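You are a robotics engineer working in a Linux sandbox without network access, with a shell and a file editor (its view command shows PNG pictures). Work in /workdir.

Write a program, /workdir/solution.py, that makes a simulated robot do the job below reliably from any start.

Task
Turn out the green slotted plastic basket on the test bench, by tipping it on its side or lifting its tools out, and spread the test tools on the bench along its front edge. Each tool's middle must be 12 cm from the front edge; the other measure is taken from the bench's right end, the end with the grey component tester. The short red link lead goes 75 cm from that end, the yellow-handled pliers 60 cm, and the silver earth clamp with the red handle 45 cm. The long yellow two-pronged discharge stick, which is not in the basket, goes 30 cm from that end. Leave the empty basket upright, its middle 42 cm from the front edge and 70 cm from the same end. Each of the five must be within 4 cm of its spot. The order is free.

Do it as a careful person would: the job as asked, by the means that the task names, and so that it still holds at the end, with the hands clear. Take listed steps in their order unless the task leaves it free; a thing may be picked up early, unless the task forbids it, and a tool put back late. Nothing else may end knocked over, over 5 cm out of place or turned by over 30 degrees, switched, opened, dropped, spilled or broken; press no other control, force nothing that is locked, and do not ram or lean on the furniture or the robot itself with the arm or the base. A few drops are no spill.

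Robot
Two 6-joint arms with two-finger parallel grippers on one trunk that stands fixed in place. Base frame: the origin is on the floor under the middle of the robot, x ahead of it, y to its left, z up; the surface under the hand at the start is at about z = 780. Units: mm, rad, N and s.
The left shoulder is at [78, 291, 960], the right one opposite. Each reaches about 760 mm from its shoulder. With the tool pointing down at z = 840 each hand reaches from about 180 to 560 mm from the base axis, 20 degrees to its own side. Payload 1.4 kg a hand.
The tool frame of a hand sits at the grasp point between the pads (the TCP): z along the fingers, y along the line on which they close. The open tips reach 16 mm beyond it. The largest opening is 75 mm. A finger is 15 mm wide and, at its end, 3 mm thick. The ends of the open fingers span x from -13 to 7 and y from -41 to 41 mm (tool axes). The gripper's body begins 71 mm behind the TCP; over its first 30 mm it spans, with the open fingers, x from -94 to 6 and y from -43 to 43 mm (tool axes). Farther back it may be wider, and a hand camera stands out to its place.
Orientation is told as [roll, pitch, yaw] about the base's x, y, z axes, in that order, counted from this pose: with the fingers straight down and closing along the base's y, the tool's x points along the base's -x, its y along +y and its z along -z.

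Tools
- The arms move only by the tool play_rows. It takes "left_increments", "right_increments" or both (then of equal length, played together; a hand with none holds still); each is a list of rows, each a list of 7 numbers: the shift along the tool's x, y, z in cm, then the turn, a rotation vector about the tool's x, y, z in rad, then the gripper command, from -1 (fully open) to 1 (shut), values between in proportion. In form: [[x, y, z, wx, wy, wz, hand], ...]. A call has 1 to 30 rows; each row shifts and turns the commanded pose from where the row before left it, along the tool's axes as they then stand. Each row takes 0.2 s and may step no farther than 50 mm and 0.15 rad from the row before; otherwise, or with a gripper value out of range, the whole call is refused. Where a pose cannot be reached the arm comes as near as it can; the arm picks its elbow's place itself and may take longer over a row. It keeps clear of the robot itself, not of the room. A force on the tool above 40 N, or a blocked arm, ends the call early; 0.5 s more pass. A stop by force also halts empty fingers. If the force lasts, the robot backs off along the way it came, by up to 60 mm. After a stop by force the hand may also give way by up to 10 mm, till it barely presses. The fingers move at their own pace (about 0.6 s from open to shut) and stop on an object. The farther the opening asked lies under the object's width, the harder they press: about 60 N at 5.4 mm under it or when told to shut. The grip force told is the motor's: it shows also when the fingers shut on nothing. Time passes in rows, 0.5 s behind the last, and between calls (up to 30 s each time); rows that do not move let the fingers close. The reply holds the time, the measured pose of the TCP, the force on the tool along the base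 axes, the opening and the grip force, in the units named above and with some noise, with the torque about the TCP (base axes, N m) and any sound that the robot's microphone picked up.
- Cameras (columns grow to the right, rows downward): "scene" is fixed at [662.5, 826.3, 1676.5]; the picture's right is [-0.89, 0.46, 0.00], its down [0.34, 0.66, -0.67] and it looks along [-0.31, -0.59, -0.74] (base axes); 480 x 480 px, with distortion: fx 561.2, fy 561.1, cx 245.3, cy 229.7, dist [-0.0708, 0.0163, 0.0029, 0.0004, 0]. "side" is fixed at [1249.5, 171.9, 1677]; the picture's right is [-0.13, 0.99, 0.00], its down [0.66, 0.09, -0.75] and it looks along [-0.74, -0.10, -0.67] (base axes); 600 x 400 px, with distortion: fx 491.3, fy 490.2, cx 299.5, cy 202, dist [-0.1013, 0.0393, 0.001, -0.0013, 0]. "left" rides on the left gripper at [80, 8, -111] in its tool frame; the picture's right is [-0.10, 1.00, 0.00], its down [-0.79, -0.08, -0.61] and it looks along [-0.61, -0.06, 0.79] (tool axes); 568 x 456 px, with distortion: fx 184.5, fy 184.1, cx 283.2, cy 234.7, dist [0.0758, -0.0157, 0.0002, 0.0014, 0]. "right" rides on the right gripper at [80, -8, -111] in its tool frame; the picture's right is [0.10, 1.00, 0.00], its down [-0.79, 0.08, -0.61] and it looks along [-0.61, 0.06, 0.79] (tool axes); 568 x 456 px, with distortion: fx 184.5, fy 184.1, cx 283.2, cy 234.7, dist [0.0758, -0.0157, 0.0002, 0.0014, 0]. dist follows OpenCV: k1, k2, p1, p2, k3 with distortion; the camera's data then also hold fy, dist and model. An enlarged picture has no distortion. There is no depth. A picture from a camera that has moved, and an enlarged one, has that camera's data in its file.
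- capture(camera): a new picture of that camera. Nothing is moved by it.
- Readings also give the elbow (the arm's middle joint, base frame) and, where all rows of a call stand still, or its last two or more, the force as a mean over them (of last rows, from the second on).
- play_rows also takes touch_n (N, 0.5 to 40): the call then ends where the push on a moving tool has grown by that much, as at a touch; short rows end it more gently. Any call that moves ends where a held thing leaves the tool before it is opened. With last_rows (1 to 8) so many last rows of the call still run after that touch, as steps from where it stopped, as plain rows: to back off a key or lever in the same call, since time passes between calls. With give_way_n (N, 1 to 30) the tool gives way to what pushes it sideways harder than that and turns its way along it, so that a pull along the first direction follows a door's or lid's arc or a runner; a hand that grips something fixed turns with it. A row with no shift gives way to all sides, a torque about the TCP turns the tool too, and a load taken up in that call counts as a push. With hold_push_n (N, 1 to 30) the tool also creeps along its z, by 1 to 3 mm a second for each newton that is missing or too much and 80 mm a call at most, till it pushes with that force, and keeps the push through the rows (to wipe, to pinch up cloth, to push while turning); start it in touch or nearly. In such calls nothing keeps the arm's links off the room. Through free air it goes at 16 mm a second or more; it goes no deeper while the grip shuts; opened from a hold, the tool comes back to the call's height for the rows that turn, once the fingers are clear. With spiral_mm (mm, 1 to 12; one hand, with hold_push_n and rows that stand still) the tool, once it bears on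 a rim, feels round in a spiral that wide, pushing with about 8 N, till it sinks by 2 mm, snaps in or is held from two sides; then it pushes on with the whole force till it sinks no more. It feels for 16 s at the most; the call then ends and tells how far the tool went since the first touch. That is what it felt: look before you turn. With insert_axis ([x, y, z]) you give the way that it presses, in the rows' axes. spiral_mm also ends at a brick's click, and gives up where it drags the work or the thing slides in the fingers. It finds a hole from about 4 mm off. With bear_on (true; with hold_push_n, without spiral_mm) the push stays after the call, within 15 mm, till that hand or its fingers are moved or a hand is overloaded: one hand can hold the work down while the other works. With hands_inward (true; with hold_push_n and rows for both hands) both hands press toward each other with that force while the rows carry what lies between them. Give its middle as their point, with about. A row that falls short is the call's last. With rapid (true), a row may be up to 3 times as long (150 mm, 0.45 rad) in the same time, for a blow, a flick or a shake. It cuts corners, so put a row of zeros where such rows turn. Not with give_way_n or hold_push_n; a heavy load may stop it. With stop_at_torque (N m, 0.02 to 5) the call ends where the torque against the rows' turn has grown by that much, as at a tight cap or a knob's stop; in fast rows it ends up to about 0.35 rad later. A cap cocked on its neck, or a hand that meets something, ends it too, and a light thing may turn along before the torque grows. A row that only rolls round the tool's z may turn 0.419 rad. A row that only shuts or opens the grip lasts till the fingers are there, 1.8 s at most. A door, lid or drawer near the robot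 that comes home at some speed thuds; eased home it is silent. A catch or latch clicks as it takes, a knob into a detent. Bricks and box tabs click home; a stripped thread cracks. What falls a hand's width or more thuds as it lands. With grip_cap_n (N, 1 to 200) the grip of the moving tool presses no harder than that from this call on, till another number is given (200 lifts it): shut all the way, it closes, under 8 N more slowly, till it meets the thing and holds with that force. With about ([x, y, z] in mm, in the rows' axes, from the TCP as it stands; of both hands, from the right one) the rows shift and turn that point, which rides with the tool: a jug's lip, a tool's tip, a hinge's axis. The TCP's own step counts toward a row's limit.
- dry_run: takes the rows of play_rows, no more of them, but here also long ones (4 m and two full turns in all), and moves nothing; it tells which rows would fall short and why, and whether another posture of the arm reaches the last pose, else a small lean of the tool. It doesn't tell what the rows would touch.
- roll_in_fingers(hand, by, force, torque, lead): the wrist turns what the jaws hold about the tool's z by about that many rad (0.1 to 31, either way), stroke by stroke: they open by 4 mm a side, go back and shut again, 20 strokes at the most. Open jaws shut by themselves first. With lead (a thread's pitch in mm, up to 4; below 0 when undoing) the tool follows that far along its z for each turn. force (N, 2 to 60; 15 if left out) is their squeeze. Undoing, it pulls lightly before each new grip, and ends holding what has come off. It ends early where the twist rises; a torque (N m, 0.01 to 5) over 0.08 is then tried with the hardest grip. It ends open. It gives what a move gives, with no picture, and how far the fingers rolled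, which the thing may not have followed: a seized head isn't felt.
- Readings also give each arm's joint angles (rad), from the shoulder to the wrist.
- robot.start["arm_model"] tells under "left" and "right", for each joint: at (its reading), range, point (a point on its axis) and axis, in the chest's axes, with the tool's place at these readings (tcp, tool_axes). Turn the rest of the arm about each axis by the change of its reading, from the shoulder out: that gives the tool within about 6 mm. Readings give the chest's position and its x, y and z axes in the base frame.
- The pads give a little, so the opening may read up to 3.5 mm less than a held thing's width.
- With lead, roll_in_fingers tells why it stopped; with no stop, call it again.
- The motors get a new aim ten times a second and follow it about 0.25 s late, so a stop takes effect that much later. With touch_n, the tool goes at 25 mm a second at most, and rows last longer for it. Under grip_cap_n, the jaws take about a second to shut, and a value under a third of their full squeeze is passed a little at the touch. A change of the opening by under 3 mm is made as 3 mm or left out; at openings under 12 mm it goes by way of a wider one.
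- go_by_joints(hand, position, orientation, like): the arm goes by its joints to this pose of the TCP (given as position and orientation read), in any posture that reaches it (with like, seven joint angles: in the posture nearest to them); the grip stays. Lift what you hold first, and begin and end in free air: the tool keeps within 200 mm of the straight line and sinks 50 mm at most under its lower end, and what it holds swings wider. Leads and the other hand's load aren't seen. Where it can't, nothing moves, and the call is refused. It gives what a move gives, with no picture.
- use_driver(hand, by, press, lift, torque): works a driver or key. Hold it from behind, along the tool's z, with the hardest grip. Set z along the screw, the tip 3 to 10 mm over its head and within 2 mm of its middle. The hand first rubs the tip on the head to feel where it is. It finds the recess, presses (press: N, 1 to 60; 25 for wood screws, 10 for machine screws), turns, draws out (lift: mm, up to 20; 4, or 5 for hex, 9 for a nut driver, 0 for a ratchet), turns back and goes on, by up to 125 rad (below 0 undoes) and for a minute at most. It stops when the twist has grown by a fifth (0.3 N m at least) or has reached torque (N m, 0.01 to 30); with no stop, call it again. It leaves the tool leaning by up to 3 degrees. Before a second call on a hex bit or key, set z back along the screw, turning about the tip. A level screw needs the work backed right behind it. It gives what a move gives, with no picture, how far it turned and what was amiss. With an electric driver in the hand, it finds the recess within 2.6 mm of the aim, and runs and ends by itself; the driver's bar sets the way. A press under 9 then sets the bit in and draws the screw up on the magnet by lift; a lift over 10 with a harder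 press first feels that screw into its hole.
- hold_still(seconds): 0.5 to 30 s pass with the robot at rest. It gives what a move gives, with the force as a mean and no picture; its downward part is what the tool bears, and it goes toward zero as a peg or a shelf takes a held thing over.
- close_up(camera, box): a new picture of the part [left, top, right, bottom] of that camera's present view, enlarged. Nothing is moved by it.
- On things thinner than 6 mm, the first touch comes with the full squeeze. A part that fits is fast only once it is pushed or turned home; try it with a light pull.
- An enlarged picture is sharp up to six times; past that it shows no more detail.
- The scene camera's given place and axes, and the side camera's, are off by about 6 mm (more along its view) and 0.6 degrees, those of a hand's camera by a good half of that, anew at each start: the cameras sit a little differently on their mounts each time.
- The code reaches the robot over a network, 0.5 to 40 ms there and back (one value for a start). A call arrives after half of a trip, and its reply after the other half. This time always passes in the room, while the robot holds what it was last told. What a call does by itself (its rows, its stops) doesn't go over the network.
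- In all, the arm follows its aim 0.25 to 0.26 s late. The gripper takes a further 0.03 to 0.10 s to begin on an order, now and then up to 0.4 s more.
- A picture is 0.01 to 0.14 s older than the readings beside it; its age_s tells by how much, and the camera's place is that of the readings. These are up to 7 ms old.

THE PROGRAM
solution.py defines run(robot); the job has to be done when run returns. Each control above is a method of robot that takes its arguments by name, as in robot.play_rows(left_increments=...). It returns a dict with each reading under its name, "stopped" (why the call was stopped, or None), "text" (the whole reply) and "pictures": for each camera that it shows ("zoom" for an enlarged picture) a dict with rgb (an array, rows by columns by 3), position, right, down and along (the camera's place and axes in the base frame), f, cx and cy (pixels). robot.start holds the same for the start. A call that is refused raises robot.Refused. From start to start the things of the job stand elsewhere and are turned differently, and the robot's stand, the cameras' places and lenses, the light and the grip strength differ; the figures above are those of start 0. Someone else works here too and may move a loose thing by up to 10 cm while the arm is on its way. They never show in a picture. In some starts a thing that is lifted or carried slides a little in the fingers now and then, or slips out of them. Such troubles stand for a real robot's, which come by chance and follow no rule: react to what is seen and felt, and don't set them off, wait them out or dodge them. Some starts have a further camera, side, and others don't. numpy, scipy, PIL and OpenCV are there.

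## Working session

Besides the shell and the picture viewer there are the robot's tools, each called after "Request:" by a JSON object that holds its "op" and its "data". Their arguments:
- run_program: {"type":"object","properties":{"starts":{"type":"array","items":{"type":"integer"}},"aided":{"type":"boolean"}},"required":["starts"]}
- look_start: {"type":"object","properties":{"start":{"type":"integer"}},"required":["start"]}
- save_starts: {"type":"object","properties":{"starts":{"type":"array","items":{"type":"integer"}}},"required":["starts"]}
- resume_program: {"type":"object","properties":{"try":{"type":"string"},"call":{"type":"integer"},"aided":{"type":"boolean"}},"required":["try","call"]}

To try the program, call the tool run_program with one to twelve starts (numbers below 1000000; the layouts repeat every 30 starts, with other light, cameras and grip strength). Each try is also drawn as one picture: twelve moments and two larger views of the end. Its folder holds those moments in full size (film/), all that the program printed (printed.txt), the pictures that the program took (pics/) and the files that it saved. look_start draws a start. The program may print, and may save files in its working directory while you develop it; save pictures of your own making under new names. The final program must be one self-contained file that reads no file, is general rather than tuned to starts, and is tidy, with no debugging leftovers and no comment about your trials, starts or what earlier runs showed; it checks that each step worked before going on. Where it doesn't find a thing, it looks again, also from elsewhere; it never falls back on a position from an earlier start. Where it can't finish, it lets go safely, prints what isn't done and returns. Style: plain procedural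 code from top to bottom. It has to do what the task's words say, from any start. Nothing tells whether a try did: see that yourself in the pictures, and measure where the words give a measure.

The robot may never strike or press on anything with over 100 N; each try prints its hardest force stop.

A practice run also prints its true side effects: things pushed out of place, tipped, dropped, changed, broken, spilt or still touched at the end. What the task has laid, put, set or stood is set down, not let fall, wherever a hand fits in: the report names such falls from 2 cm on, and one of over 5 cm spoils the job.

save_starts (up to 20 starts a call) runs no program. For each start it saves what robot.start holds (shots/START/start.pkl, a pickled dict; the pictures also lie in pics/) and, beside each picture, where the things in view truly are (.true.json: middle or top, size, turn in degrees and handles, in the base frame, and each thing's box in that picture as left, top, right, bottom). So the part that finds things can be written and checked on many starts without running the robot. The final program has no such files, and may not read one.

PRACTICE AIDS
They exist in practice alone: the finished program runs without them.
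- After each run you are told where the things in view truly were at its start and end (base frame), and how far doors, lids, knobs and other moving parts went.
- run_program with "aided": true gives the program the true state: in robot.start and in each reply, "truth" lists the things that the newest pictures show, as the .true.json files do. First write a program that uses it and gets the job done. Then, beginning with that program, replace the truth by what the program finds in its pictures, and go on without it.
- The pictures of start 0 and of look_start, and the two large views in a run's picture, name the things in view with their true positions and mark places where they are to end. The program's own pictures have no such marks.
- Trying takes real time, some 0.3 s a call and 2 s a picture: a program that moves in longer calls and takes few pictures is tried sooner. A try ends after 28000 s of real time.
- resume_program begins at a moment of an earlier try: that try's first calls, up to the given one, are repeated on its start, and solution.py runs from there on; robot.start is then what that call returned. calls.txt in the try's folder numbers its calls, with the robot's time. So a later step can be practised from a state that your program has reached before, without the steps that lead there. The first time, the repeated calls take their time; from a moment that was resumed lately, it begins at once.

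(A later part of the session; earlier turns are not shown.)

```bash
cd /workdir && cat src/f_steps.py
```

```text
# ---------------------------------------------------------------- the job

def as_read(job, pose):
    """The reading at which the hand, with its measured error, truly has this pose."""
    return leaned(pose, [-job["error"][0], -job["error"][1], 0]) - (0, 0, job["error"][2], 0, 0, 0)


def line_up(job, name, goal, stopover):
    """Fly over a thing, see it from there and plan its move. Returns the plan, or None."""
    things = job["things"]
    plan = plan_move(job, name, HANDS, goal, stopover)
    for _ in range(3):
        if plan is None:
            return None
        hand, yaw = plan["hand"], plan["grasp"][3]
        in_view = [BASKET] + contents(job) if name == BASKET or name in contents(job) else [name]
        above = things[in_view[0]]
        fly(job, hand, reachable(hand, np.r_[above[:2], LOOK_Z, yaw, 0, 0], 100))
        job["error"] = np.zeros(3)
        beside = [BASKET] if BASKET in things and apart(things[BASKET], above) < 190 else []
        found = look(job, hand, in_view + beside, 150)
        for needed in (in_view[0], name):
            if needed not in found:
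                del things[needed]
                return None
        plan = plan_move(job, name, [hand], goal, stopover)
        if plan and apart(things[in_view[0]], above) < 40 and abs(wrap(plan["grasp"][3] - yaw)) < 0.5:
            break
    return plan


def take(job, name, plan):
    """Go down round a thing, correcting on a close look, and shut the hand. Returns whether it holds the thing."""
    hand, things = plan["hand"], job["things"]

    def stage(distance):
        return reachable(hand, backed_off(as_read(job, plan["grasp"]), distance))

    go(job, hand, [reachable(hand, at_height(stage(72), LOOK_Z)), stage(72)], plan["opening"], pace=25)
    if not steer(job, hand, stage(52)):
        return False
    if name != BASKET:
        before = things[name]
        if name not in look(job, hand, [name], 110):
            return False
        if apart(before, things[name]) > 25 or abs(wrap(things[name][3] - before[3])) > 0.25:
            return False
        plan["grasp"] = moved_along(plan["grasp"], before, things[name])
    # The fingers pass the basket's rim narrowed, and spread only inside it.
    narrowed = max(plan["opening"] - 18 * (name in contents(job)), 16)
    for distance, opening in ((40, narrowed), (29, narrowed), (27, plan["opening"]), (14, None), (4, None)):
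        if not steer(job, hand, stage(distance), opening) and distance > 4:
            return False
    depth = stage(0)[2]
    on_support = plan["grasp"][2] - TIP < BENCH_Z + 14
    lower(job, hand, depth - 14 * on_support)
    if where(job, hand)[2] > depth + 13:
        return False
    set_opening(job, hand, 0)
    if 0.6 * plan["width"] - 2.4 < opening_of(job, hand) < plan["width"] + 5:
        return True
    set_opening(job, hand, plan["opening"])
    return False


def deliver(job, name, plan):
    """Carry the held thing over, lower it until it rests and let go. Returns whether it stayed in the hand."""
    hand, things = plan["hand"], job["things"]
    held = opening_of(job, hand)
    way = np.array([as_read(job, pose) for pose in plan_way(job, name, plan)])
    eased = as_read(job, plan["grasp"]) + (0, 0, 15, 0, 0, 0)
    if name in contents(job):
        inward = things[BASKET][:2] - things[name][:2]
        inward *= 6 / max(np.linalg.norm(inward), 6)
        eased[:2] += inward
        way[0, :2] += inward
    arrived = go(job, hand, [reachable(hand, eased), reachable(hand, way[0])], pace=15)
    if arrived:
        sag = np.clip(job["aim"][hand][2] - where(job, hand)[2] - 4, 0, 25)
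        way[:, 2] += np.linspace(sag, 0, len(way))
        arrived = go(job, hand, [reachable(hand, pose) for pose in way], pace=25)
    if arrived and opening_of(job, hand) > 0.5 * held:
        steer(job, hand, plan["release"] + (0, 0, 18, 0, 0, 0))
    if opening_of(job, hand) > 0.5 * held:
        lower(job, hand, plan["release"][2] - 25)
    kept = opening_of(job, hand) > 0.5 * held
    set_opening(job, hand, plan["width"] + 20)
    note(job, name, moved_along(plan["pose"], plan["release"], at_height(where(job, hand), plan["release"][2])))
    return kept and arrived


def move(job, name, goal, stopover):
    """One try at moving a thing. Returns whether a way to do it was found."""
    surveyed = job["things"][name]
    plan = line_up(job, name, goal, stopover)
    if plan and take(job, name, plan):
        # Near the goal, how the hand's view differs from the fixed camera's holds for the goal too.
        if apart(surveyed, goal) < 60 and apart(surveyed, job["things"][name]) < 55:
            plan["release"][:2] += job["things"][name][:2] - surveyed[:2]
        job["pile"].sort(key=name.__eq__)
        job["slipped"][name] = not deliver(job, name, plan)
    elif plan:
        job["failures"].append(plan["way"])
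    return plan is not None


def miss(job, name):
    """How far a thing lies from its spot."""
    if name not in job["things"] or name in contents(job):
        return np.inf
    return apart(job["things"][name], job["spots"][name])


def do_job(job):
    """Work through the things until each is set down and seen at its spot, or has had its share of tries."""
    tries = dict.fromkeys(TOOLS + [BASKET], 0)
    while True:
        park(job)
        seen = survey(job)
        for name in [BASKET] + TOOLS:
            if name not in seen + contents(job) and tries[name] < TRIES and not search(job, name):
                tries[name] += 3
        park(job)
        waiting = [name for name in tries if tries[name] < TRIES
                   and (miss(job, name) > GOOD_ENOUGH + 2 * tries[name] or job["slipped"].get(name))]
        if not waiting:
            return
        name = min(waiting, key=lambda other: TRIES if other == BASKET else tries[other] // 3)
        tries[name] += 1
        if name in job["things"]:
            planned = move(job, name, job["spots"][name], name not in contents(job))
            if name in contents(job) and (not planned or tries[name] == TRIES // 2):
                park(job)
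                move(job, BASKET, job["working spot"], True)


def new_job(robot):
    """All that is known and remembered while the job goes on."""
    pictures = robot.start["pictures"]
    fixed = [camera for camera in ("scene", "side") if camera in pictures]
    job = {"robot": robot, "reading": robot.start, "grip": dict.fromkeys(HANDS, -1.0), "error": np.zeros(3),
           "fixed": fixed, "swivel": dict.fromkeys(fixed, np.eye(3)), "mount": {}, "aim": {},
           "gains": {camera: white_gains(picture["rgb"]) for camera, picture in pictures.items()},
           "things": {}, "spread": dict.fromkeys(SPOTS, 0), "pile": TOOLS[::-1], "failures": [], "slipped": {}}
    for hand in HANDS:
        job["aim"][hand] = where(job, hand)
        view = make_view(pictures[hand], job["gains"][hand])
        job["mount"][hand] = camera_offset(view, where(job, hand), opening_of(job, hand))
    return job


def let_go(job):
    """Set down whatever a hand still holds, and take both hands clear."""
    for hand in HANDS:
        job["aim"][hand] = where(job, hand)
        if job["grip"][hand] == 1:
            lower(job, hand, BENCH_Z)
            set_opening(job, hand, opening_of(job, hand) + 20)
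    park(job)


def run(robot):
    job = new_job(robot)
    try:
        park(job)
        align_cameras(job)
        if not find_spots(job):
            print("Not done: the bench's front edge and right end were not found, so nothing was moved.")
            return
        do_job(job)
    except robot.Refused as refusal:
        print("Not done: the robot refused a call:", refusal)
        let_go(job)
        return
    for name in SPOTS:
        if name not in job["things"]:
            print(f"Not done: the {name} was not found.")
        elif name in contents(job):
            print(f"Not done: the {name} is still in the basket.")
        else:
            verdict = "Done" if miss(job, name) < ALLOWED else "Not done"
            print(f"{verdict}: the {name} lies {miss(job, name):.0f} mm from its spot.")
```

```bash
cd /workdir && cat src/d_look.py src/e_plan.py
```

```text
# ---------------------------------------------------------------- looking

def fixed_view(job, camera, whole=None, middle=None):
    """A new view of a fixed camera; given its whole view and a point, an enlarged one round that point."""
    if whole is None:
        picture = job["robot"].capture(camera=camera)["pictures"][camera]
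    else:
        size = np.array(whole["seen"].shape[::-1])
        half = min(175 * whole["lens"][0, 0] / np.linalg.norm(middle[:3] - whole["position"]), size.min() / 2 - 1)
        centre = np.clip(project(whole, middle[:3]), half, size - half)
        box = [int(value) for value in (*(centre - half), *(centre + half))]
        picture = job["robot"].close_up(camera=camera, box=box)["pictures"]["zoom"]
    view = make_view(picture, job["gains"][camera])
    return dict(view, axes=view["axes"] @ job["swivel"][camera].T)


def hand_view(job, hand):
    """A new view of a hand's camera, with the gripper masked out."""
    view = make_view(job["robot"].capture(camera=hand)["pictures"][hand], job["gains"][hand])
    view["position"] += axes(where(job, hand)) @ job["mount"][hand]
    return masked(view, gripper_solids(where(job, hand), opening_of(job, hand)))


def note(job, name, pose):
    """Remember where a thing is. What lies in the basket goes along with it."""
    things = job["things"]
    if name == BASKET and BASKET in things:
        before = things[BASKET]
        pose = np.r_[pose[:3], before[3] + wrap(pose[3] - before[3], np.pi), 0, 0]
        for tool in contents(job):
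            things[tool] = moved_along(things[tool], before, pose)
    things[name] = pose


def contents(job):
    things = job["things"]
    return [name for name in TOOLS if name in things and in_basket(things.get(BASKET), things[name])]


def tool_from_afar(job, camera, whole, name):
    """A tool's (pose, score, spread) on the bare bench as a fixed camera shows it, or None."""
    basket, last = job["things"].get(BASKET), job["things"].get(name)
    hiding = [] if basket is None else [to_base(basket, BASKET_CORNERS)]
    for low, high in [job["area"]] if last is None else [(last[:2] - 90, last[:2] + 90), job["area"]]:
        rough = find_tool(masked(whole, hiding), name, low, high, last)
        if rough and rough[1] > 0.25:
            anchor = to_base(rough[0], BARS[name][0][1:3]).mean(axis=0)
            enlarged = masked(fixed_view(job, camera, whole, anchor), hiding)
            fine = find_tool(enlarged, name, anchor[:2] - 60, anchor[:2] + 60, last)
            if convincing(fine, last) and not in_basket(basket, fine[0], 10):
                return fine
    return None


def look(job, hand, names, radius):
    """Look with a hand's camera for things within radius of the hand. Returns the names of those it found.

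    If the basket is among them, the hand's own error is measured on it.
    """
    things, found = job["things"], []
    view, pivot = hand_view(job, hand), where(job, hand)[:3]
    fit = BASKET in names and find_basket(view, pivot)
    if fit:
        note(job, BASKET, fit[0])
        job["error"] = fit[1]
        found.append(BASKET)
    view = corrected(view, pivot, job["error"])
    low, high = pivot[:2] - radius, pivot[:2] + radius
    for name in [name for name in job["pile"] if name in names]:
        floor = BENCH_Z + 3 * in_basket(things.get(BASKET), things.get(name, pivot))
        under = job["pile"][:job["pile"].index(name)]
        # A tool that does not fit lying on the tools put down before it may lean on the basket's rim.
        for supports in (under, under + [BASKET]):
            beneath = [surface(job, other) for other in supports if other in things]
            fit = find_tool(view, name, low, high, things.get(name), np.vstack([NO_POINTS] + beneath), floor)
            if convincing(fit, things.get(name)):
                things[name], _, job["spread"][name] = fit
                found.append(name)
                break
    if "area" in job:
        low, high = np.maximum(low, job["area"][0]), np.minimum(high, job["area"][1])
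        job["clutter"] = find_clutter(job, view, low, high, job["clutter"])
    return found


def look_over(job, place, names):
    """Fly the nearer hand over a place and look from there. Returns the names of what it found."""
    hand = min(HANDS, key=lambda side: apart(SHOULDER[side], place))
    other = HANDS[hand == "left"]
    if apart(job["aim"][other], PARKED[other]) > 10:
        fly(job, other, PARKED[other])
    x, y = place[:2] - SHOULDER[hand][:2]
    heading, out = np.arctan2(y, x), np.clip(np.hypot(x, y), 240, 620)
    spot = SHOULDER[hand][:2] + out * np.array([np.cos(heading), np.sin(heading)])
    fly(job, hand, reachable(hand, np.r_[spot, LOOK_Z + 15, heading, 0, 0], 100))
    job["error"] = np.zeros(3)
    if BASKET in job["things"] and apart(job["things"][BASKET], place) < 100:
        names = names + [BASKET]
    return look(job, hand, names, 170)


def search(job, name):
    """Look for a thing with the hands' cameras: where it was, in the basket, then all over the bench."""
    known = [job["things"][other] for other in dict.fromkeys((name, BASKET)) if other in job["things"]]
    others = [np.array([x, y]) for x, ys in ((500, (150, 350, -50, -250)), (300, (-350, -150, 50, 250, 450)))
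              for y in ys]
    for place in known + others:
        if name in look_over(job, place, [name]):
            return True
    job["things"].pop(name, None)
    return False


def align_cameras(job):
    """Turn the fixed cameras' axes into line with the hands, by seeing the basket with both while it stands still."""
    def sightings():
        fits = {camera: find_basket(fixed_view(job, camera)) for camera in job["fixed"]}
        return {camera: fit[0] for camera, fit in fits.items() if fit}

    after = sightings()
    for _ in range(3):
        before = after
        if before:
            note(job, BASKET, next(iter(before.values())))
        if not (before and BASKET in look_over(job, job["things"][BASKET], TOOLS + [BASKET]) or search(job, BASKET)):
            return
        park(job)
        after = sightings()
        steady = [camera for camera in after if camera in before and apart(before[camera], after[camera]) < 6
                  and apart(after[camera], job["things"][BASKET]) < 70]
        for camera in steady:
            lens_at = job["robot"].start["pictures"][camera]["position"]
            seen, true = (np.r_[pose[:2], RIM_Z - 30] - lens_at for pose in (after[camera], job["things"][BASKET]))
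            turn = np.cross(seen, true) / (np.linalg.norm(seen) * np.linalg.norm(true))
            job["swivel"][camera] = Rotation.from_rotvec(turn).as_matrix()
        if steady:
            job["fixed"] = steady
            return


def find_spots(job):
    """Find the bench's front edge and right end, and from them the five spots. Returns whether it could."""
    def edges(views):
        front = find_edge(views, 0, (60, 400), (-500, 600))
        end = front and find_edge(views, 1, (-800, -250), (front[0], front[0] + 400))
        return end and (front, end)

    found = None
    for camera in job["fixed"]:
        found = found or edges([fixed_view(job, camera)])
    if not found:
        views = []
        for hand, x, y, yaw in (("left", 320, 500, 0), ("right", 320, -450, 0), ("right", 350, -450, 1.2)):
            fly(job, hand, np.array([x, y, LOOK_Z + 40, yaw, 0, 0]))
            views.append(hand_view(job, hand))
        park(job)
        found = edges(views)
    if not found:
        return False
    (front, front_slope), (end, end_slope) = found

    def place(from_front, from_end):
        return np.linalg.solve([[1, -front_slope], [-end_slope, 1]], [front + from_front, end + from_end])

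    job["spots"] = {name: place(*measures) for name, measures in SPOTS.items()}
    job["area"] = place(30, 30), place(600, 1100)
    job["rim"] = np.array([(*place(-10, along), BENCH_Z - 50) for along in range(0, 1200, 8)]
                          + [(*place(back, -10), BENCH_Z - 50) for back in range(0, 600, 8)])
    job["working spot"] = place(295, SHOULDER["left"][1] - end)
    return True


def survey(job):
    """With the arms parked, look where everything outside the basket lies. Returns the names of what it saw."""
    seen, views = [], {camera: fixed_view(job, camera) for camera in job["fixed"]}
    for view in views.values():
        fit = find_basket(view)
        if fit:
            note(job, BASKET, fit[0])
            seen.append(BASKET)
            break
    for name, camera in itertools.product(TOOLS, views):
        fit = name not in seen + contents(job) and tool_from_afar(job, camera, views[camera], name)
        if fit:
            job["things"][name], _, job["spread"][name] = fit
            seen.append(name)
    job["clutter"] = find_clutter(job, views[job["fixed"][0]], *job["area"], NO_POINTS)
    return seen


# ---------------------------------------------------------------- planning

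def obstacles(job, name):
    """Points on the robot's plate, the bench's rim and the things that stay behind when the named one is moved."""
    going = [name] + (contents(job) if name == BASKET else [])
    return np.vstack([ROBOT_PLATE, job["rim"]] + [surface(job, other) for other in job["things"] if other not in going])


def hand_clearance(poses, openings, points, straddled=False):
    """For each pose of a hand, how near its fingers or its camera come to the points; below zero they overlap.

    Only points that are to be straddled may lie between the fingers.
    """
    points = points[cKDTree(poses[:, :2]).query(points[:, :2])[0] < 170]
    x, y, z = np.moveaxis(to_local(poses, points), -1, 0)
    thickness, back = (np.interp(z + TIP, FINGER[:, 0], FINGER[:, column]) for column in (1, 2))
    outward = np.abs(y) - np.reshape(openings, (-1, 1)) / 2
    beside = np.maximum(outward - thickness, -outward) if straddled else outward - thickness
    fingers = np.max([-8 - x, 0.7 * (x - back), beside, -z - TIP], axis=0)
    camera = np.sqrt((x + 85) ** 2 + y ** 2 + (z - 111) ** 2) - 40
    return (np.minimum(fingers, camera) - 0.05 * np.maximum(z, 0)).min(axis=1, initial=100)


def shortfall(clearance, wanted, scale):
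    return (np.maximum(wanted - clearance, 0) / scale) ** 2


def plan_grasps(job, name, hands):
    """Ways to take a thing where it lies, the best first. Ways that have failed before come later."""
    thing = job["things"][name]
    points = np.vstack([obstacles(job, name), job["clutter"]])
    own = surface(job, name)
    if name == BASKET:
        points = np.vstack([points] + [surface(job, tool) for tool in contents(job)])
    floor = BENCH_Z + 3 * (name in contents(job))
    rolls = (0,) if name == BASKET else (-0.3, -0.2, -0.1, 0, 0.1, 0.2, 0.3)
    roll, gap = np.array(list(itertools.product(rolls, (5, 8, 12, 18)))).T
    plans = []
    for hand, grip, flip, pitch in itertools.product(hands, GRIPS[name], (0, np.pi), np.arange(-0.9, 0.91, 0.15)):
        point, turn, width, extra = grip
        opening = width + 2 * gap
        contact = to_base(np.r_[thing[:5], 0], spread_out([point], job["spread"][name]))[0]
        poses = np.c_[np.tile(np.r_[contact, thing[3] + turn + flip, pitch], (len(roll), 1)), roll]
        poses[:, :3] = to_base(poses, [(0, 0, TIP / 2)])[:, 0]
        # A leaning hand meets the floor with one corner first, and then bites less deep.
        corner = to_base(poses, [(0, 0, -TIP)])[:, 0, 2] - (opening / 2 + 3) * np.abs(roll) - 8 * abs(pitch)
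        rise = np.maximum(floor - corner, 0)
        poses[:, 2] += rise
        usable = in_reach(hand, poses + (0, 0, 25, 0, 0, 0), 0.15) & (opening < OPEN + 1)
        if not usable.any():
            continue
        clearance = np.minimum(hand_clearance(poses, opening, points), hand_clearance(poses, opening, own, True))
        way = (name, hand, point, flip)
        cost = (extra + (pitch / 0.35) ** 2 + (roll / 0.12) ** 2 + (rise / 4) ** 2 + 30 / gap
                + shortfall(clearance, 8, 5) + 0.3 * abs(wrap(poses[0, 3] - job["aim"][hand][3]))
                + 2.5 * job["failures"].count(way))
        cost = np.where(usable & (clearance > -12), cost, np.inf)
        best = cost.argmin()
        hold = backed_off(np.r_[point, turn + flip, pitch - thing[4] * np.cos(turn + flip), 0], TIP / 2)
        if cost[best] < np.inf:
            plans.append({"hand": hand, "way": way, "grasp": poses[best], "hold": hold + (0, 0, rise[best], 0, 0, 0),
                          "width": width, "opening": opening[best], "cost": cost[best]})
    return sorted(plans, key=lambda plan: plan["cost"])


def plan_release(job, name, plan, places, costs):
    """The best (cost, pose of the thing, pose of the hand) for setting a held thing down at one of the places."""
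    yaws = np.arange(24) * np.pi / 12
    poses = np.array([(*place, BENCH_Z + REST_HEIGHT[name], yaw, 0, 0) for place in places for yaw in yaws])
    hands = np.c_[to_base(poses, [plan["hold"][:3]])[:, 0], poses[:, 3:] + plan["hold"][3:]]
    askew = np.cos(poses[:, 3]) if name == BASKET else np.sin(poses[:, 3])
    cost = np.repeat(costs, len(yaws)) + 3 * askew ** 2
    usable = in_reach(plan["hand"], hands + (0, 0, 12, 0, 0, 0), 0.12)
    if not usable.any():
        return np.inf, None, None
    poses, hands, cost = poses[usable], hands[usable], cost[usable]
    outline = to_base(poses, body_points(name)[::5])[..., :2]
    solid = obstacles(job, name)
    kept_free = [(x + along, y, 0) for other, (x, y) in job["spots"].items() if other not in (name, BASKET)
                 for along in range(-60, 61, 10)]
    for points, wanted, least in ((solid, 28, 5), (job["clutter"], 25, -1), (np.array(kept_free), 60, -1)):
        if len(points):
            clearance = cKDTree(points[:, :2]).query(outline, distance_upper_bound=wanted)[0].min(axis=1)
            cost += np.where(clearance > least, shortfall(clearance, wanted, wanted / 4), np.inf)
    best = np.argsort(cost)[:150]
    clearance = hand_clearance(hands[best], plan["width"] + 20, np.vstack([solid, job["clutter"]]))
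    cost = cost[best] + shortfall(clearance, 15, 5)
    return cost.min(), poses[best[cost.argmin()]], hands[best[cost.argmin()]]


def plan_move(job, name, hands, goal, stopover):
    """The best way to take a thing and set it down at the goal; with a stopover allowed, else at a free place
    on the way there. Returns None if there is none."""
    grasps = plan_grasps(job, name, hands)
    around = level_grid((-16, -16), (17, 17), 8, 0).reshape(-1, 3)[:, :2]
    choices = [(goal + around, (around ** 2).sum(axis=1) / 80)]
    if stopover:
        wide = level_grid((-60, -240), (201, 241), 40, 0).reshape(-1, 3)[:, :2]
        choices.append((goal + wide, np.linalg.norm(wide, axis=1) / 15))
    for places, costs in choices:
        best = {"total": 60}
        for plan in grasps:
            if plan["cost"] < best["total"]:
                cost, pose, release = plan_release(job, name, plan, places, costs)
                if plan["cost"] + cost < best["total"]:
                    best = dict(plan, total=plan["cost"] + cost, pose=pose, release=release)
        if "hand" in best:
            return best
    return None


def plan_way(job, name, plan):
    """Poses that lift a held thing clear and carry it, no higher than needed, to just over its release."""
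    hand = plan["hand"]
    load = np.vstack([to_local(plan["hold"], body_points(name)[::3]), [(0, 0, -TIP), (50, 0, 20), (105, 0, 45)]])
    others = cKDTree(np.vstack([obstacles(job, name), job["clutter"]]))
    poses = arc(hand, plan["grasp"], plan["release"], 20)
    lifts = []
    for pose in poses:
        for lift in range(130, 20, -10):
            points = to_base(reachable(hand, pose + (0, 0, lift - 10, 0, 0, 0)), load)
            if lift == 30 or points[:, 2].min() < BENCH_Z + 5 or others.query(points)[0].min() < 22:
                lifts.append(lift)
                break
    lifts = np.maximum.accumulate(np.r_[lifts[0], lifts[:-1]][::-1].clip(lifts[::-1]))[::-1]
    return [reachable(hand, pose + (0, 0, lift, 0, 0, 0)) for pose, lift in zip(poses, lifts)]
```

```bash
cd /workdir && cat src/b_vision.py
```

```text
# ---------------------------------------------------------------- pictures

def white_gains(rgb):
    """Channel gains that make the grey parts of a picture neutral."""
    pixels = rgb[::3, ::3].reshape(-1, 3).astype(np.float32) + 1
    gains = np.ones(3, np.float32)
    for limit in (0.3, 0.18, 0.12):
        high, low = (pixels * gains).max(1), (pixels * gains).min(1)
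        grey = (high - low < limit * high) & (high > 40) & (high < 235)
        if grey.sum() > 50:
            gains = np.median(pixels[grey, 1:2] / pixels[grey], axis=0)
    return gains


def make_view(picture, gains):
    """A picture freed of distortion and colour cast, with its camera and its colour masks."""
    lens = np.array([[picture["f"], 0, picture["cx"]], [0, picture.get("fy", picture["f"]), picture["cy"]], [0, 0, 1]])
    rgb = picture["rgb"]
    seen = np.ones(rgb.shape[:2], bool)
    if "dist" in picture:
        dist = np.array(picture["dist"], float)
        rgb = cv2.undistort(rgb, lens, dist)
        seen = cv2.undistort(seen.astype(np.uint8) * 255, lens, dist) > 250
    seen[[0, -1]] = seen[:, [0, -1]] = False
    image = cv2.GaussianBlur(rgb.astype(np.float32) * gains / 255, (0, 0), 0.6)
    hue, sat, val = cv2.split(cv2.cvtColor(image, cv2.COLOR_RGB2HSV))
    bench = (hue >= 127) & (hue < 175) & (sat * val > 0.055)
    return {"position": np.array(picture["position"], float), "lens": lens, "image": image, "seen": seen,
            "axes": np.array([picture["right"], picture["down"], picture["along"]], float),
            "green": (hue > 75) & (hue < 180) & (sat > 0.2) & (val > 0.08),
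            "bench": bench,
            "basket": (hue > 85) & (hue < 127) & (sat > 0.22) & (val > 0.15),
            "red": ((hue < 13) | (hue > 335)) & (sat > 0.3) & (val > 0.15),
            "copper": (hue > 10) & (hue < 44) & (sat > 0.35) & (val > 0.15),
            "yellow": (hue > 33) & (hue < 72) & (sat > 0.3) & (val > 0.2),
            "steel": (sat < 0.2) & (val > 0.2) & ~bench,
            "dark": (sat < 0.3) & (val < 0.5)}


def project(view, points):
    rays = (np.asarray(points, float) - view["position"]) @ (view["lens"] @ view["axes"]).T
    return np.clip(rays[..., :2] / np.maximum(rays[..., 2:], 1e-3), -2e4, 2e4)


def pixel_index(view, points):
    """Row and column at which each point shows; points out of view fall on the picture's border."""
    pixels = np.rint(project(view, points)).astype(int)
    rows, columns = view["seen"].shape
    return np.clip(pixels[..., 1], 0, rows - 1), np.clip(pixels[..., 0], 0, columns - 1)


def back_project(view, pixel, z):
    ray = np.linalg.solve(view["lens"] @ view["axes"], np.r_[pixel, 1.0])
    return view["position"] + ray * (z - view["position"][2]) / ray[2]


def level_grid(low, high, step, z):
    x, y = np.meshgrid(np.arange(low[0], high[0], step), np.arange(low[1], high[1], step), indexing="ij")
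    return np.stack([x, y, np.full(x.shape, z)], axis=-1)


def square(size):
    return np.ones((size, size), np.uint8)


def silhouette(view, solids):
    """Mask of convex solids, each given by its corner points."""
    mask = np.zeros(view["seen"].shape, np.uint8)
    for points in solids:
        hull = cv2.convexHull(np.rint(project(view, points) * 8).astype(np.int32))
        cv2.fillConvexPoly(mask, hull, 1, shift=3)
    return mask


def masked(view, solids):
    """The view without what the solids cover."""
    return dict(view, seen=view["seen"] & (cv2.dilate(silhouette(view, solids), square(5)) == 0))


def gripper_solids(pose, opening):
    solids = [[(x, y, z) for x in (-8, 105) for y in (-50, 50) for z in (64, 150)]]
    for side, lower, upper in [(s, a, b) for s in (-1, 1) for a, b in zip(FINGER[:-1], FINGER[1:])]:
        solids.append([(x, side * (opening / 2 + y), height - TIP) for height, thickness, back in (lower, upper)
                       for x in (-6, back) for y in (0.5, thickness + 0.5)])
    return [to_base(pose, solid) for solid in solids]


def camera_offset(view, pose, opening):
    """How far a hand's camera sits from its given place (hand axes), judged by where the fingertips show."""
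    tips = project(view, to_base(pose, [(-6, -opening / 2, -TIP), (-6, opening / 2, -TIP)]))
    left, top = (tips.min(0) - (24, 10)).astype(int)
    right, bottom = (tips.max(0) + (24, 22)).astype(int)
    fingers = silhouette(view, gripper_solids(pose, opening))
    pattern = (2.0 * fingers - cv2.dilate(fingers, square(9)))[top:bottom, left:right]
    search = 14
    dark = view["dark"][top - search:bottom + search, left - search:right + search]
    match = cv2.matchTemplate(dark.astype(np.float32), pattern.astype(np.float32), cv2.TM_CCORR)
    shift = np.array(cv2.minMaxLoc(match)[3]) - search
    depth = (to_base(pose, [(-6, 0, -TIP)])[0] - view["position"]) @ view["axes"][2]
    return -(shift * depth / view["lens"][0, 0]) @ view["axes"][:2] @ axes(pose)


def corrected(view, pivot, error):
    """The view of a hand that truly leans by error[:2] about its grasp point and stands error[2] higher."""
    lean = Rotation.from_rotvec([error[0], error[1], 0]).as_matrix()
    position = pivot + lean @ (view["position"] - pivot) + (0, 0, error[2])
    return dict(view, position=position, axes=view["axes"] @ lean.T)


# ---------------------------------------------------------------- finding things

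def find_edge(views, across, places, span):
    """The bench's edge that bounds it toward lower x (across = 0) or lower y (1), as (place, slope), or None."""
    along = np.arange(*span, 5.0)

    def fit(place, slope):
        line = np.zeros(np.shape(place) + (len(along), 3)) + BENCH_Z
        line[..., across] = np.asarray(place)[..., None] + slope * (along - along.mean())
        line[..., 1 - across] = along
        total = 0
        for view in views:
            inside, rim, outside, beyond = (pixel_index(view, line + np.eye(3)[across] * d) for d in (12, 3, -3, -40))
            green = view["bench"].astype(float)
            total = total + (view["seen"][outside] * (green[inside] * (green[rim] - green[outside])
                                                      - 0.3 * green[beyond] - 0.1 * green[outside])).sum(-1)
        return total

    candidates = np.arange(*places, 2.0)
    slopes = np.linspace(-0.15, 0.15, 41)
    scores = np.array([fit(candidates, slope) - 40 * abs(slope) for slope in slopes])
    row, column = np.unravel_index(scores.argmax(), scores.shape)
    if scores.max() < 14:
        return None
    return candidates[column] - slopes[row] * along.mean(), slopes[row]


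def basket_outline(view):
    """Pixels on the free outer contour of the largest patch of the basket's light green."""
    mask = (view["basket"] & view["seen"]).astype(np.uint8)
    solid = (cv2.blur(mask.astype(np.float32), (5, 5)) > 0.55).astype(np.uint8)
    count, labels, stats, _ = cv2.connectedComponentsWithStats(cv2.dilate(solid, square(9)))
    if count < 2:
        return np.zeros((0, 2))
    mask &= labels == 1 + stats[1:, cv2.CC_STAT_AREA].argmax()
    contour = np.vstack(cv2.findContours(mask, cv2.RETR_EXTERNAL, cv2.CHAIN_APPROX_NONE)[0])
    on_hull = cv2.polylines(np.zeros_like(mask), [cv2.convexHull(contour)], True, 1, 3)
    blocked = ~view["seen"] | view["yellow"] | cv2.erode(view["dark"].astype(np.uint8), square(3)).astype(bool)
    blocked = cv2.dilate(blocked.astype(np.uint8), square(5))
    column, row = contour[:, 0].T
    return contour[(on_hull[row, column] > 0) & (blocked[row, column] == 0), 0].astype(float)


def hull_distance(corners, pixels):
    """Signed distance of pixels from the convex hull of corners, positive outside."""
    hull = corners[cv2.convexHull(corners.astype(np.float32), returnPoints=False)[:, 0]]
    edges = np.roll(hull, -1, axis=0) - hull
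    normals = edges[:, ::-1] * (1, -1) / np.maximum(np.linalg.norm(edges, axis=1, keepdims=True), 1e-9)
    return (pixels @ normals.T - (hull * normals).sum(1)).max(1)


def find_basket(view, pivot=None):
    """Fit the upright basket's outline. Given a hand's grasp point, that hand's error is fitted too.

    Returns (pose, error), or None.
    """
    pixels = basket_outline(view)
    if len(pixels) < 50:
        return None
    pixels = pixels[::len(pixels) // 300 + 1]
    doubt, pivot = (np.zeros(3), view["position"]) if pivot is None else (np.array([0.08, 0.08, 12]), pivot)

    def misfit(values):
        pose = np.array([values[0], values[1], BENCH_Z, values[2], 0, 0])
        corners = project(corrected(view, pivot, values[3:] * doubt), to_base(pose, BASKET_CORNERS))
        return np.r_[hull_distance(corners, pixels) + 0.5, np.repeat(values[3:] / 4, 32)]

    middle = back_project(view, (pixels.min(0) + pixels.max(0)) / 2, RIM_Z - 15)
    fits = []
    for yaw in np.arange(6) * np.pi / 6:
        values = guess = np.r_[middle[:2], yaw, 0, 0, 0]
        for softness, limit in ((8, 0.5), (1, 2.0)):
            room = np.array([130, 130, np.pi, limit, limit, limit])
            result = least_squares(misfit, values, bounds=(guess - room, guess + room), loss="cauchy",
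                                   f_scale=softness, max_nfev=30, x_scale=(1, 1, 0.01, 0.2, 0.2, 0.2))
            values = result.x
        fits.append(result)
    best = min(fits, key=lambda result: result.cost)
    pose, error = np.array([best.x[0], best.x[1], BENCH_Z, wrap(best.x[2], np.pi), 0, 0]), best.x[3:] * doubt
    fitted, corners = corrected(view, pivot, error), to_base(pose, BASKET_CORNERS)
    shape = silhouette(fitted, [corners]).astype(bool) & view["seen"]
    hull = cv2.convexHull(project(fitted, corners).astype(np.float32))[:, 0]
    backed = cKDTree(pixels).query(np.linspace(hull, np.roll(hull, -1, axis=0), 20))[0] < 4
    outside = best.fun[:len(pixels)]
    if (np.mean(np.abs(outside) < 2) < 0.55 or np.mean(outside > 2) > 0.2 or backed.mean() < 0.4
            or np.abs(best.x[3:]).max() > 1.8 or not shape.any() or view["basket"][shape].mean() < 0.3):
        return None
    return pose, error


def tool_scorer(view, name, spread):
    """A function that rates poses of a tool, up to 1, by how well its bars match the colours in the view.

    Parts out of sight count as unmatched, less the share that is excused.
    """
    table = [(COLOURS.index(colour), COLOUR_WEIGHT[colour], width, height, *point)
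             for colour, a, b, width, height in BARS[name] if colour in COLOURS
             for point in np.linspace(np.add(a, (1.5, 0, 0)), np.add(b, (-1.5, 0, 0)), int(abs(b[0] - a[0]) / 5) + 2)]
    table = np.array(table)
    colour, half, centres = table[:, 0].astype(int), table[:, 2:4], spread_out(table[:, 4:], spread)
    weight = table[:, 1] * np.minimum(half[:, 0] / 7, 1)
    seen = view["seen"].astype(np.float32)
    match = np.array([cv2.GaussianBlur(view[c] * seen, (0, 0), 0.8) for c in COLOURS])
    against = cv2.GaussianBlur(np.maximum(view["green"], 0.4) * seen, (0, 0), 0.8)
    inside = match - against * (1 - match)

    def score(poses, excused=0.0):
        turn = axes(poses)
        middles = to_base(poses, centres)
        rays = middles - view["position"]
        sideways = np.cross(turn[:, None, :, 0], rays)
        sideways /= np.linalg.norm(sideways, axis=-1, keepdims=True) + 1e-9
        radius = np.linalg.norm((sideways @ turn)[..., 1:] * half, axis=-1, keepdims=True)
        pixel = np.linalg.norm(rays, axis=-1, keepdims=True) / view["lens"][0, 0]
        inner, outer = sideways * np.maximum(0.9 * radius - pixel, 0), sideways * (radius + pixel + 1)
        total = sum(inside[(colour, *pixel_index(view, middles + k * inner))] for k in (-1, -0.5, 0.5, 1)) / 4
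        total -= sum(match[(colour, *pixel_index(view, middles + k * outer))] for k in (-1.3, -1, 1, 1.3)) / 4
        # The first bar's colour has to stop where that bar begins.
        onward = np.cross(sideways[:, 0], rays[:, 0])
        onward /= np.linalg.norm(onward, axis=-1, keepdims=True) + 1e-9
        face = np.linalg.norm((onward[:, None] @ turn)[:, 0, 1:] * half[0], axis=-1, keepdims=True)
        overrun = match[(colour[0], *pixel_index(view, middles[:, 0] + onward * (face + pixel[:, 0] + 4)))]
        return total @ weight / ((1 - excused + excused * seen[pixel_index(view, middles)]) @ weight) - 0.2 * overrun

    return score


def fit_tool(view, name, spread, low, high, last, beneath, floor):
    """The best-matching (pose, score, spread) of a tool between two corners of the bench, or None.

    It is taken to rest on the floor and on the points beneath it. In a tie it is taken to lie near its last pose.
    """
    score = tool_scorer(view, name, spread)
    colour, a, b = BARS[name][0][:3]
    guesses = []
    for roll in (0, -np.pi / 2, np.pi / 2) if name == CLAMP else (0,):
        poses = np.array([(0, 0, floor + REST_HEIGHT[name], yaw, 0, roll) for yaw in np.arange(36) * np.pi / 18])
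        anchors = to_base(poses, spread_out([np.add(a, b) / 2], spread))[:, 0]
        grid = level_grid(low, high, 7.0, anchors[0, 2]).reshape(-1, 3)
        grid = grid[(view[colour] & view["seen"])[pixel_index(view, grid)]]
        guesses += [poses + np.c_[point[:2] - anchors[:, :2], np.zeros((len(poses), 4))] for point in grid]
    if not guesses:
        return None

    def merit(poses):
        shifted = 0 if last is None else np.minimum(np.linalg.norm(poses[:, :2] - last[:2], axis=1), 40)
        return score(poses) - 0.0015 * shifted - 0.03 * np.abs(poses[:, 5])

    guesses = np.vstack(guesses)
    rough = np.concatenate([merit(part) for part in np.array_split(guesses, len(guesses) // 2000 + 1)])
    generator = np.random.default_rng(0)
    results = []
    for _ in range(5):
        pose = guesses[rough.argmax()]
        same = (np.linalg.norm(guesses[:, :2] - pose[:2], axis=1) < 20) & (np.abs(wrap(guesses[:, 3] - pose[3])) < 0.5)
        rough[same & (guesses[:, 5] == pose[5])] = -9
        for scale in (6, 5, 4, 3, 2, 1.5, 1, 0.6):
            rest = settled(name, pose, beneath, floor)
            pose = np.r_[back_project(view, project(view, pose[:3]), rest[2]), rest[3:]]
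            tries = pose + generator.normal(size=(150, 6)) * (1, 1, 0, 0.014, 0, 0) * scale
            pose = np.r_[tries[np.argsort(merit(tries))[-10:], :5].mean(axis=0), pose[5]]
        results.append(pose)
    best = results[merit(np.array(results)).argmax()]
    return best, score(best[None], 0.6)[0], spread


def find_tool(view, name, low, high, last, beneath=(), floor=BENCH_Z):
    """Like fit_tool, trying the pliers at ever wider spreads until one fits well."""
    fits = []
    for spread in SPREADS if name == PLIERS else (0,):
        fits.append(fit_tool(view, name, spread, low, high, last, beneath, floor))
        if fits[-1] is None or fits[-1][1] > 0.7:
            break
    return fits[0] and max(fits, key=lambda fit: fit[1])


def convincing(fit, last):
    """Whether a tool's fit is good enough. Less is asked of one that lies as the tool was expected to."""
    if fit is None:
        return False
    expected = last is not None and apart(fit[0], last) < 25 and abs(wrap(fit[0][3] - last[3])) < 0.3
    return fit[1] > (0.3 if expected else 0.42)


def find_clutter(job, view, low, high, earlier):
    """Points on whatever else lies on the bench between two corners, with the earlier ones that are out of sight."""
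    grid = level_grid(low, high, 2.0, BENCH_Z + 10)
    if not grid.size:
        return earlier
    index = pixel_index(view, grid)
    top_view = np.clip(view["image"][index] * 255, 0, 255).astype(np.uint8)
    stands_out = cv2.absdiff(top_view, cv2.medianBlur(top_view, 25)).max(axis=2) > 30
    known = silhouette(view, [to_base(pose, BASKET_CORNERS) if name == BASKET else surface(job, name)
                              for name, pose in job["things"].items()])
    in_sight = view["seen"] & (known == 0)
    free = cv2.erode(in_sight[index].astype(np.uint8), square(7))
    found = cv2.morphologyEx(free & stands_out & ~view["green"][index], cv2.MORPH_OPEN, square(3))
    renewed = (in_sight[pixel_index(view, earlier - (0, 0, 10))]
               & ((earlier[:, :2] >= low) & (earlier[:, :2] < high)).all(axis=1))
    return np.vstack([earlier[~renewed], grid[::2, ::2][found[::2, ::2] > 0] + (0, 0, 10)])
```

```bash
cd /workdir && ls runs | tail -5 && cat show.py && python3 show.py 14:40 155-166; python3 show.py 14:32 58-68; cat dev_tail.py
```

```text
014_start36
014_start39
014_start40
014_start46
014_start77
import sys,re,glob
run,st=sys.argv[1].split(':'); rng=[tuple(map(int,a.split('-'))) for a in sys.argv[2:] if a[0].isdigit()]
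nogo='-g' in sys.argv
n=0
for l in open(f'runs/{int(run):03d}_start{st}/log.txt'):
    m=re.search(r'#(\d+)|call (\d+)',l)
    if m: n=int(m.group(1) or m.group(2))
    if any(a<=n<=b for a,b in rng):
        if nogo and ' go#' in l: continue
        l=re.sub(r"np\.float64|array|['\[\],]|\.0(?=[,\]])|discharge |earth |link ","",l.strip()); l=re.sub(r' +',' ',l)
        print(l[:190])
go#155 left (633 284 838 | 31 -27 -1) lag 4.3 -1.1 1.8 F 7.4 0 1.7 open 2.3
go#156 left (636 284 834 | 31 -27 -2) lag 7.2 -1.5 3.4 F 4 0.8 0.5 open 2.3
go#157 left (639 283 833 | 31 -28 -2) lag 9.8 -2.2 7.3 F 9 -0.3 2.4 open 2.3
go#158 left (642 285 832 | 32 -29 -2) lag 13.2 -0.7 11. F 8.2 -1.3 3 open 2.3
go#159 left (642 285 832 | 32 -29 -2) lag 12.7 -0.3 15.7 F 10.6 -1.3 5 open 2.3
go#160 left (641 284 832 | 32 -29 -2) lag 12.3 -1.3 7.2 F 8.6 -0.3 0.4 open 2.3
lower#160 to 802 touched True (641 284 832 | 32 -29 -2)
!! call 161 None "left hand out of reach approached as far as the arm can: row 1 (row 1: the arm cant take that pose from this posture; short by 0.0 mm and 0.052 rad)"
go#162 left (615 285 808 | 30 -26 -0) lag -13.9 0. -17.1 F 15 -0.7 0.6 open 26.3
go#162 left (615 285 808 | 30 -26 -0) lag -13.9 0. -17.1 F 15 -0.7 0.6 open 26.3
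deliver#162 basket OK
go#163 left (611 285 906 | 33 -31 -5) lag -14.2 2. -14.3 F 6.5 0.1 -0.8 open 26.3
go#164 left (116 560 984 | 74 0 0) lag -13.9 0.5 -6.4 F 0.8 0.9 -0.7 open 74.9
find#165 basket full ((687 201 780 | -61 0 0) (0. 0. 0.)) true (683 205 810 -60 0)
find#165 stick full ((370 -193 791 | -3 0 0) 0.79 0) true (377 -192 792 -2 0)
find#166 stick zoom ((373 -193 791 | -2 0 0) 0.91 0) true (377 -192 792 -2 0)
find#166 lead full ((380 251 788 | 14 0 0) 0.76 0) true (378 257 788 14 0)
go#58 left (317 207 807 | 0 -12 0) lag 0.4 0.2 2. F 0.2 0 1.9 open 15.3
go#59 left (316 207 802 | -0 -12 0) lag -0.4 0.3 1.6 F 1.7 0.2 0.9 open 15.3
go#60 left (317 207 799 | -0 -12 0) lag 0.4 0.1 3.9 F -0.6 1.6 3.6 open 15.3
go#61 left (317 207 799 | -0 -12 0) lag 0.5 -0.1 8.5 F -0.5 1.4 6.5 open 15.3
go#62 left (317 207 798 | 0 -12 0) lag 0.9 -0.1 12.7 F -3.1 2 11.9 open 15.3
go#63 left (317 206 798 | -0 -12 0) lag 1. -0.2 5.5 F 0.1 0.8 5.4 open 15.3
lower#63 to 769 touched True (317 206 798 | -0 -12 0)
!! call 64 stopped in row 1 (left hand): the force on the tool passed its limit at 40 N (the readings are from after the stop); the commanded pose is now the measured one stops so far: 1 the
go#64 left (318 209 797 | -0 -12 1) lag 0. 0. 0. F 3.4 0.3 0.6 open 32.3
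deliver#64 lead OK
go#65 left (310 210 917 | -0 -11 1) lag -1.2 1.8 -3.1 F 0.3 1.2 -3.2 open 38.3
go#66 left (131 561 988 | 74 0 1) lag 0.6 1. -2.5 F -0.5 -2.8 -1.2 open 75.0
find#67 basket full ((494 223 780 | -89 0 0) (0. 0. 0.)) true (500 220 810 -90 0)
find#67 stick full ((332 -245 791 | 3 0 0) 0.78 0) true (339 -247 792 4 0)
find#68 stick zoom ((331 -246 791 | 4 0 0) 0.9 0) true (339 -247 792 4 0)
find#68 lead full ((313 210 788 | 354 0 0) 0.47 0) true (322 209 788 -5 0)


# ---------------------------------------------------------------- practice logging
import pickle, time, traceback
np.set_printoptions(precision=2, suppress=True, linewidth=220)
_LOG = []; _T = {}; _J = {}
import builtins, io
_TXT = io.StringIO()
def print(*a, **k):
    builtins.print(*a, **k, file=_TXT)
    line = " ".join(str(x) for x in a)
    if line.startswith(("Done", "Not done", "Traceback", "SEARCH")) or "FAILED" in line or "!!" in line: builtins.print(line[:1500 if line.startswith("Trace") else 170])
_NAMES = {BASKET: "mesh basket"}
def _truth(name):
    t = _T.get(_NAMES.get(name, name))
    return t and (t["centre"], t["yaw"], t["tilt"])
def _p(pose):
    return None if pose is None else "(%.0f %.0f %.0f | %.0f %.0f %.0f)" % (*pose[:3], *np.degrees(pose[3:]))
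def _wrap(fname, after=None, before=None):
    f = globals()[fname]
    def g(*a, **k):
        if before: before(*a, **k)
        t = time.process_time(); r = f(*a, **k)
        if after: after(r, time.process_time() - t, *a, **k)
        return r
    globals()[fname] = g
class _Robot:
    def __init__(s, r): s.r = r; s.start = r.start; s.Refused = r.Refused; s.n = 0
    def __getattr__(s, name):
        def f(**k):
            s.n += 1
            r = getattr(s.r, name)(**k)
            for t in r.get("truth") or []: _T[t["name"]] = t
            if name == "play_rows" and (r["stopped"] or "out of reach" in r["text"] or "sound" in r["text"].lower() or "heard" in r["text"].lower()):
                print("   !! call", s.n, r["stopped"], [l for l in r["text"].split("\n") if not l.startswith(("left_", "right_", "chest", "clock", "left joints", "right joints"))])
            return r
        return f
def _go(r, t, job, hand, poses, opening=None, pace=45):
    if VERBOSE: print("     go#%d" % job["robot"].n, hand, _p(where(job, hand)), "lag", (where(job, hand) - job["aim"][hand])[:3].round(1), "F", job["reading"][hand + "_force"], "open", opening_of(job, hand))
def _tool(r, t, view, name, low, high, last, beneath=(), floor=BENCH_Z):
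    near = bool(view["position"][2] < 1300); kind = "near" if near else "zoom" if view["lens"][0, 0] > 800 else "full"
    print("    find#%d" % _J["job"]["robot"].n, name, kind, r and (_p(r[0]), round(float(r[1]), 2), r[2]), "true", _truth(name))
    _LOG.append(("tool", _J["job"]["robot"].n, name, np.array(low), np.array(high), near, r, _truth(name), _small(view), last, beneath, floor))
def _basket(r, t, view, *a):
    print("    find#%d basket" % _J["job"]["robot"].n, "near" if a else "full", r and (_p(r[0]), r[1]), "true", _truth(BASKET))
    _LOG.append(("basket", _J["job"]["robot"].n, a, r, _truth(BASKET), _small(view)))
_PICS = {}
def _small(view):
    key = id(view["image"]); _J[key] = view["image"]
    if key not in _PICS: _PICS[key] = cv2.imencode(".png", np.clip(view["image"] * 200, 0, 255).astype(np.uint8))[1]
    return dict(png=_PICS[key], position=view["position"], axes=view["axes"], lens=view["lens"], seen=np.packbits(view["seen"]))
def _plan(r, t, job, name, *a):
    print("  plan", name, r and (r["hand"], "grasp", _p(r["grasp"]), "open", r["opening"], "cost %.1f total %.1f" % (r["cost"], r["total"]), "thing", _p(r["pose"]), "release", _p(r["release"])), "%.1fs" % t)
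    _LOG.append(("plan", name, {k: pickle.loads(pickle.dumps(v)) for k, v in job.items() if k not in ("robot", "reading")}, a, r))
_wrap("go", _go); _wrap("find_tool", _tool); _wrap("find_basket", _basket); _wrap("plan_move", _plan)
_wrap("new_job", lambda r, t, *a: (_J.update(job=r), print("mounts", r["mount"])))
_wrap("align_cameras", lambda r, t, job: print("aligned", job["fixed"], {c: np.degrees(Rotation.from_matrix(m).as_rotvec()) for c, m in job["swivel"].items()}))
_wrap("find_spots", lambda r, t, job: print("spots", job.get("spots")))
_wrap("survey", lambda r, t, job: print("survey #%d t=%.0f" % (job["robot"].n, job["reading"]["clock"]), r, "clutter", len(job["clutter"]), {n: round(float(min(miss(job, n), 9999))) for n in SPOTS}))
_wrap("search", lambda r, t, job, name: print("SEARCH", name, r))
_wrap("lower", lambda r, t, job, hand, z: print("  lower#%d to %.0f touched" % (job["robot"].n, z), r, _p(where(job, hand))))
_wrap("take", lambda r, t, job, name, plan: print("  take#%d" % job["robot"].n, name, "OK" if r else "FAILED", "opening", opening_of(job, plan["hand"]), "at", _p(where(job, plan["hand"])), "wanted", _p(as_read(job, plan["grasp"]))))
_wrap("deliver", lambda r, t, job, name, plan: print("  deliver#%d" % job["robot"].n, name, "OK" if r else "FAILED"))
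_wrap("plan_way", lambda r, t, job, name, plan: print("  way z", [int(p[2]) for p in r], "%.1fs" % t))
_run = run
def run(robot):
    for t in robot.start.get("truth") or []: _T[t["name"]] = t
    if NO_SIDE: robot.start["pictures"].pop("side", None)
    _LOG.clear(); _TXT.seek(0); _TXT.truncate(); _PICS.clear()
    try: _run(_Robot(robot))
    except Exception: print(traceback.format_exc())
    pickle.dump(_LOG, open("log.pkl", "wb")); open("log.txt", "w").write(_TXT.getvalue())
```

```bash
cd /workdir && grep -h -o "out of reach.*" runs/*/log.txt | cut -c1-260 | sed 's/[0-9.]\+/N/g' | sort | uniq -c | sort -rn | head; grep -h -B1 -A2 "out of reach" runs/01[2-4]*/log.txt | cut -c1-260 | head -80
```

```text
     10 out of reach, approached as far as the arm can: row N (row N: the arm is stretched; short by N mm and N rad)', 'stops so far: N, the hardest at N N']
      4 out of reach, approached as far as the arm can: row N (row N: the arm is stretched; short by N mm and N rad)']
      2 out of reach, approached as far as the arm can: row N (row N: joint N at its end (N is at the shoulder); short by N mm and N rad)']
      1 out of reach, approached as far as the arm can: row N (row N: the arm can't take that pose from this posture; short by N mm and N rad)"]
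  lower#160 to 802 touched True (641 284 832 | 32 -29 -2)
   !! call 161 None ["left hand out of reach, approached as far as the arm can: row 1 (row 1: the arm can't take that pose from this posture; short by 0.0 mm and 0.052 rad)"]
     go#162 left (615 285 808 | 30 -26 -0) lag [-13.9   0.  -17.1] F [15.0, -0.7, 0.6] open 26.3
     go#162 left (615 285 808 | 30 -26 -0) lag [-13.9   0.  -17.1] F [15.0, -0.7, 0.6] open 26.3
```

```bash
cd /workdir && grep -h "!! call" runs/01[2-4]*/log.txt | grep -v "out of reach" | cut -c1-330 | head -40; cat ed.py res.py
```

```text
   !! call 30 stopped in row 7 (right hand): the held thing left the tool; the commanded pose is now the measured one ['stopped in row 7 (right hand): the held thing left the tool; the commanded pose is now the measured one']
   !! call 92 stopped in row 6 (left hand): the held thing left the tool; the commanded pose is now the measured one ['stopped in row 6 (left hand): the held thing left the tool; the commanded pose is now the measured one']
   !! call 62 stopped in row 1 (right hand): the held thing left the tool; the commanded pose is now the measured one ['stopped in row 1 (right hand): the held thing left the tool; the commanded pose is now the measured one']
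   !! call 29 stopped in row 6 (left hand): the held thing left the tool; the commanded pose is now the measured one ['stopped in row 6 (left hand): the held thing left the tool; the commanded pose is now the measured one']
   !! call 64 stopped in row 1 (left hand): the force on the tool passed its limit at 40 N (the readings are from after the stop); the commanded pose is now the measured one ['stops so far: 1, the hardest at 40 N', 'stopped in row 1 (left hand): the force on the tool passed its limit at 40 N (the readings are from after the stop
   !! call 26 stopped in row 6 (left hand): the held thing left the tool; the commanded pose is now the measured one ['stopped in row 6 (left hand): the held thing left the tool; the commanded pose is now the measured one']
def sub(path,old,new):
    s=open(path).read(); assert s.count(old)==1,(path,old,s.count(old)); open(path,'w').write(s.replace(old,new))
def between(path,a,b,new):
    s=open(path).read(); i=s.index(a); j=s.index(b,i) if b else len(s); open(path,'w').write(s[:i]+new+s[j:])
A,B,C,D,P,F=['src/%s.py'%n for n in ('a_head','b_vision','c_motion','d_look','e_plan','f_steps')]
T='dev_tail.py'
import sys,re,glob
for f in sorted(glob.glob(f'runs/{int(sys.argv[1]):03d}_*/log.txt')):
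    t=open(f).read()
    print(f.split('/')[1],'takes',len(re.findall('take#',t)),'failed',len(re.findall('take#.*FAILED',t)),[m[:6]+':'+o for m,o in re.findall(r'take#\d+ (?:discharge |link |earth )?(\w+) OK opening (\S+)',t)])
```

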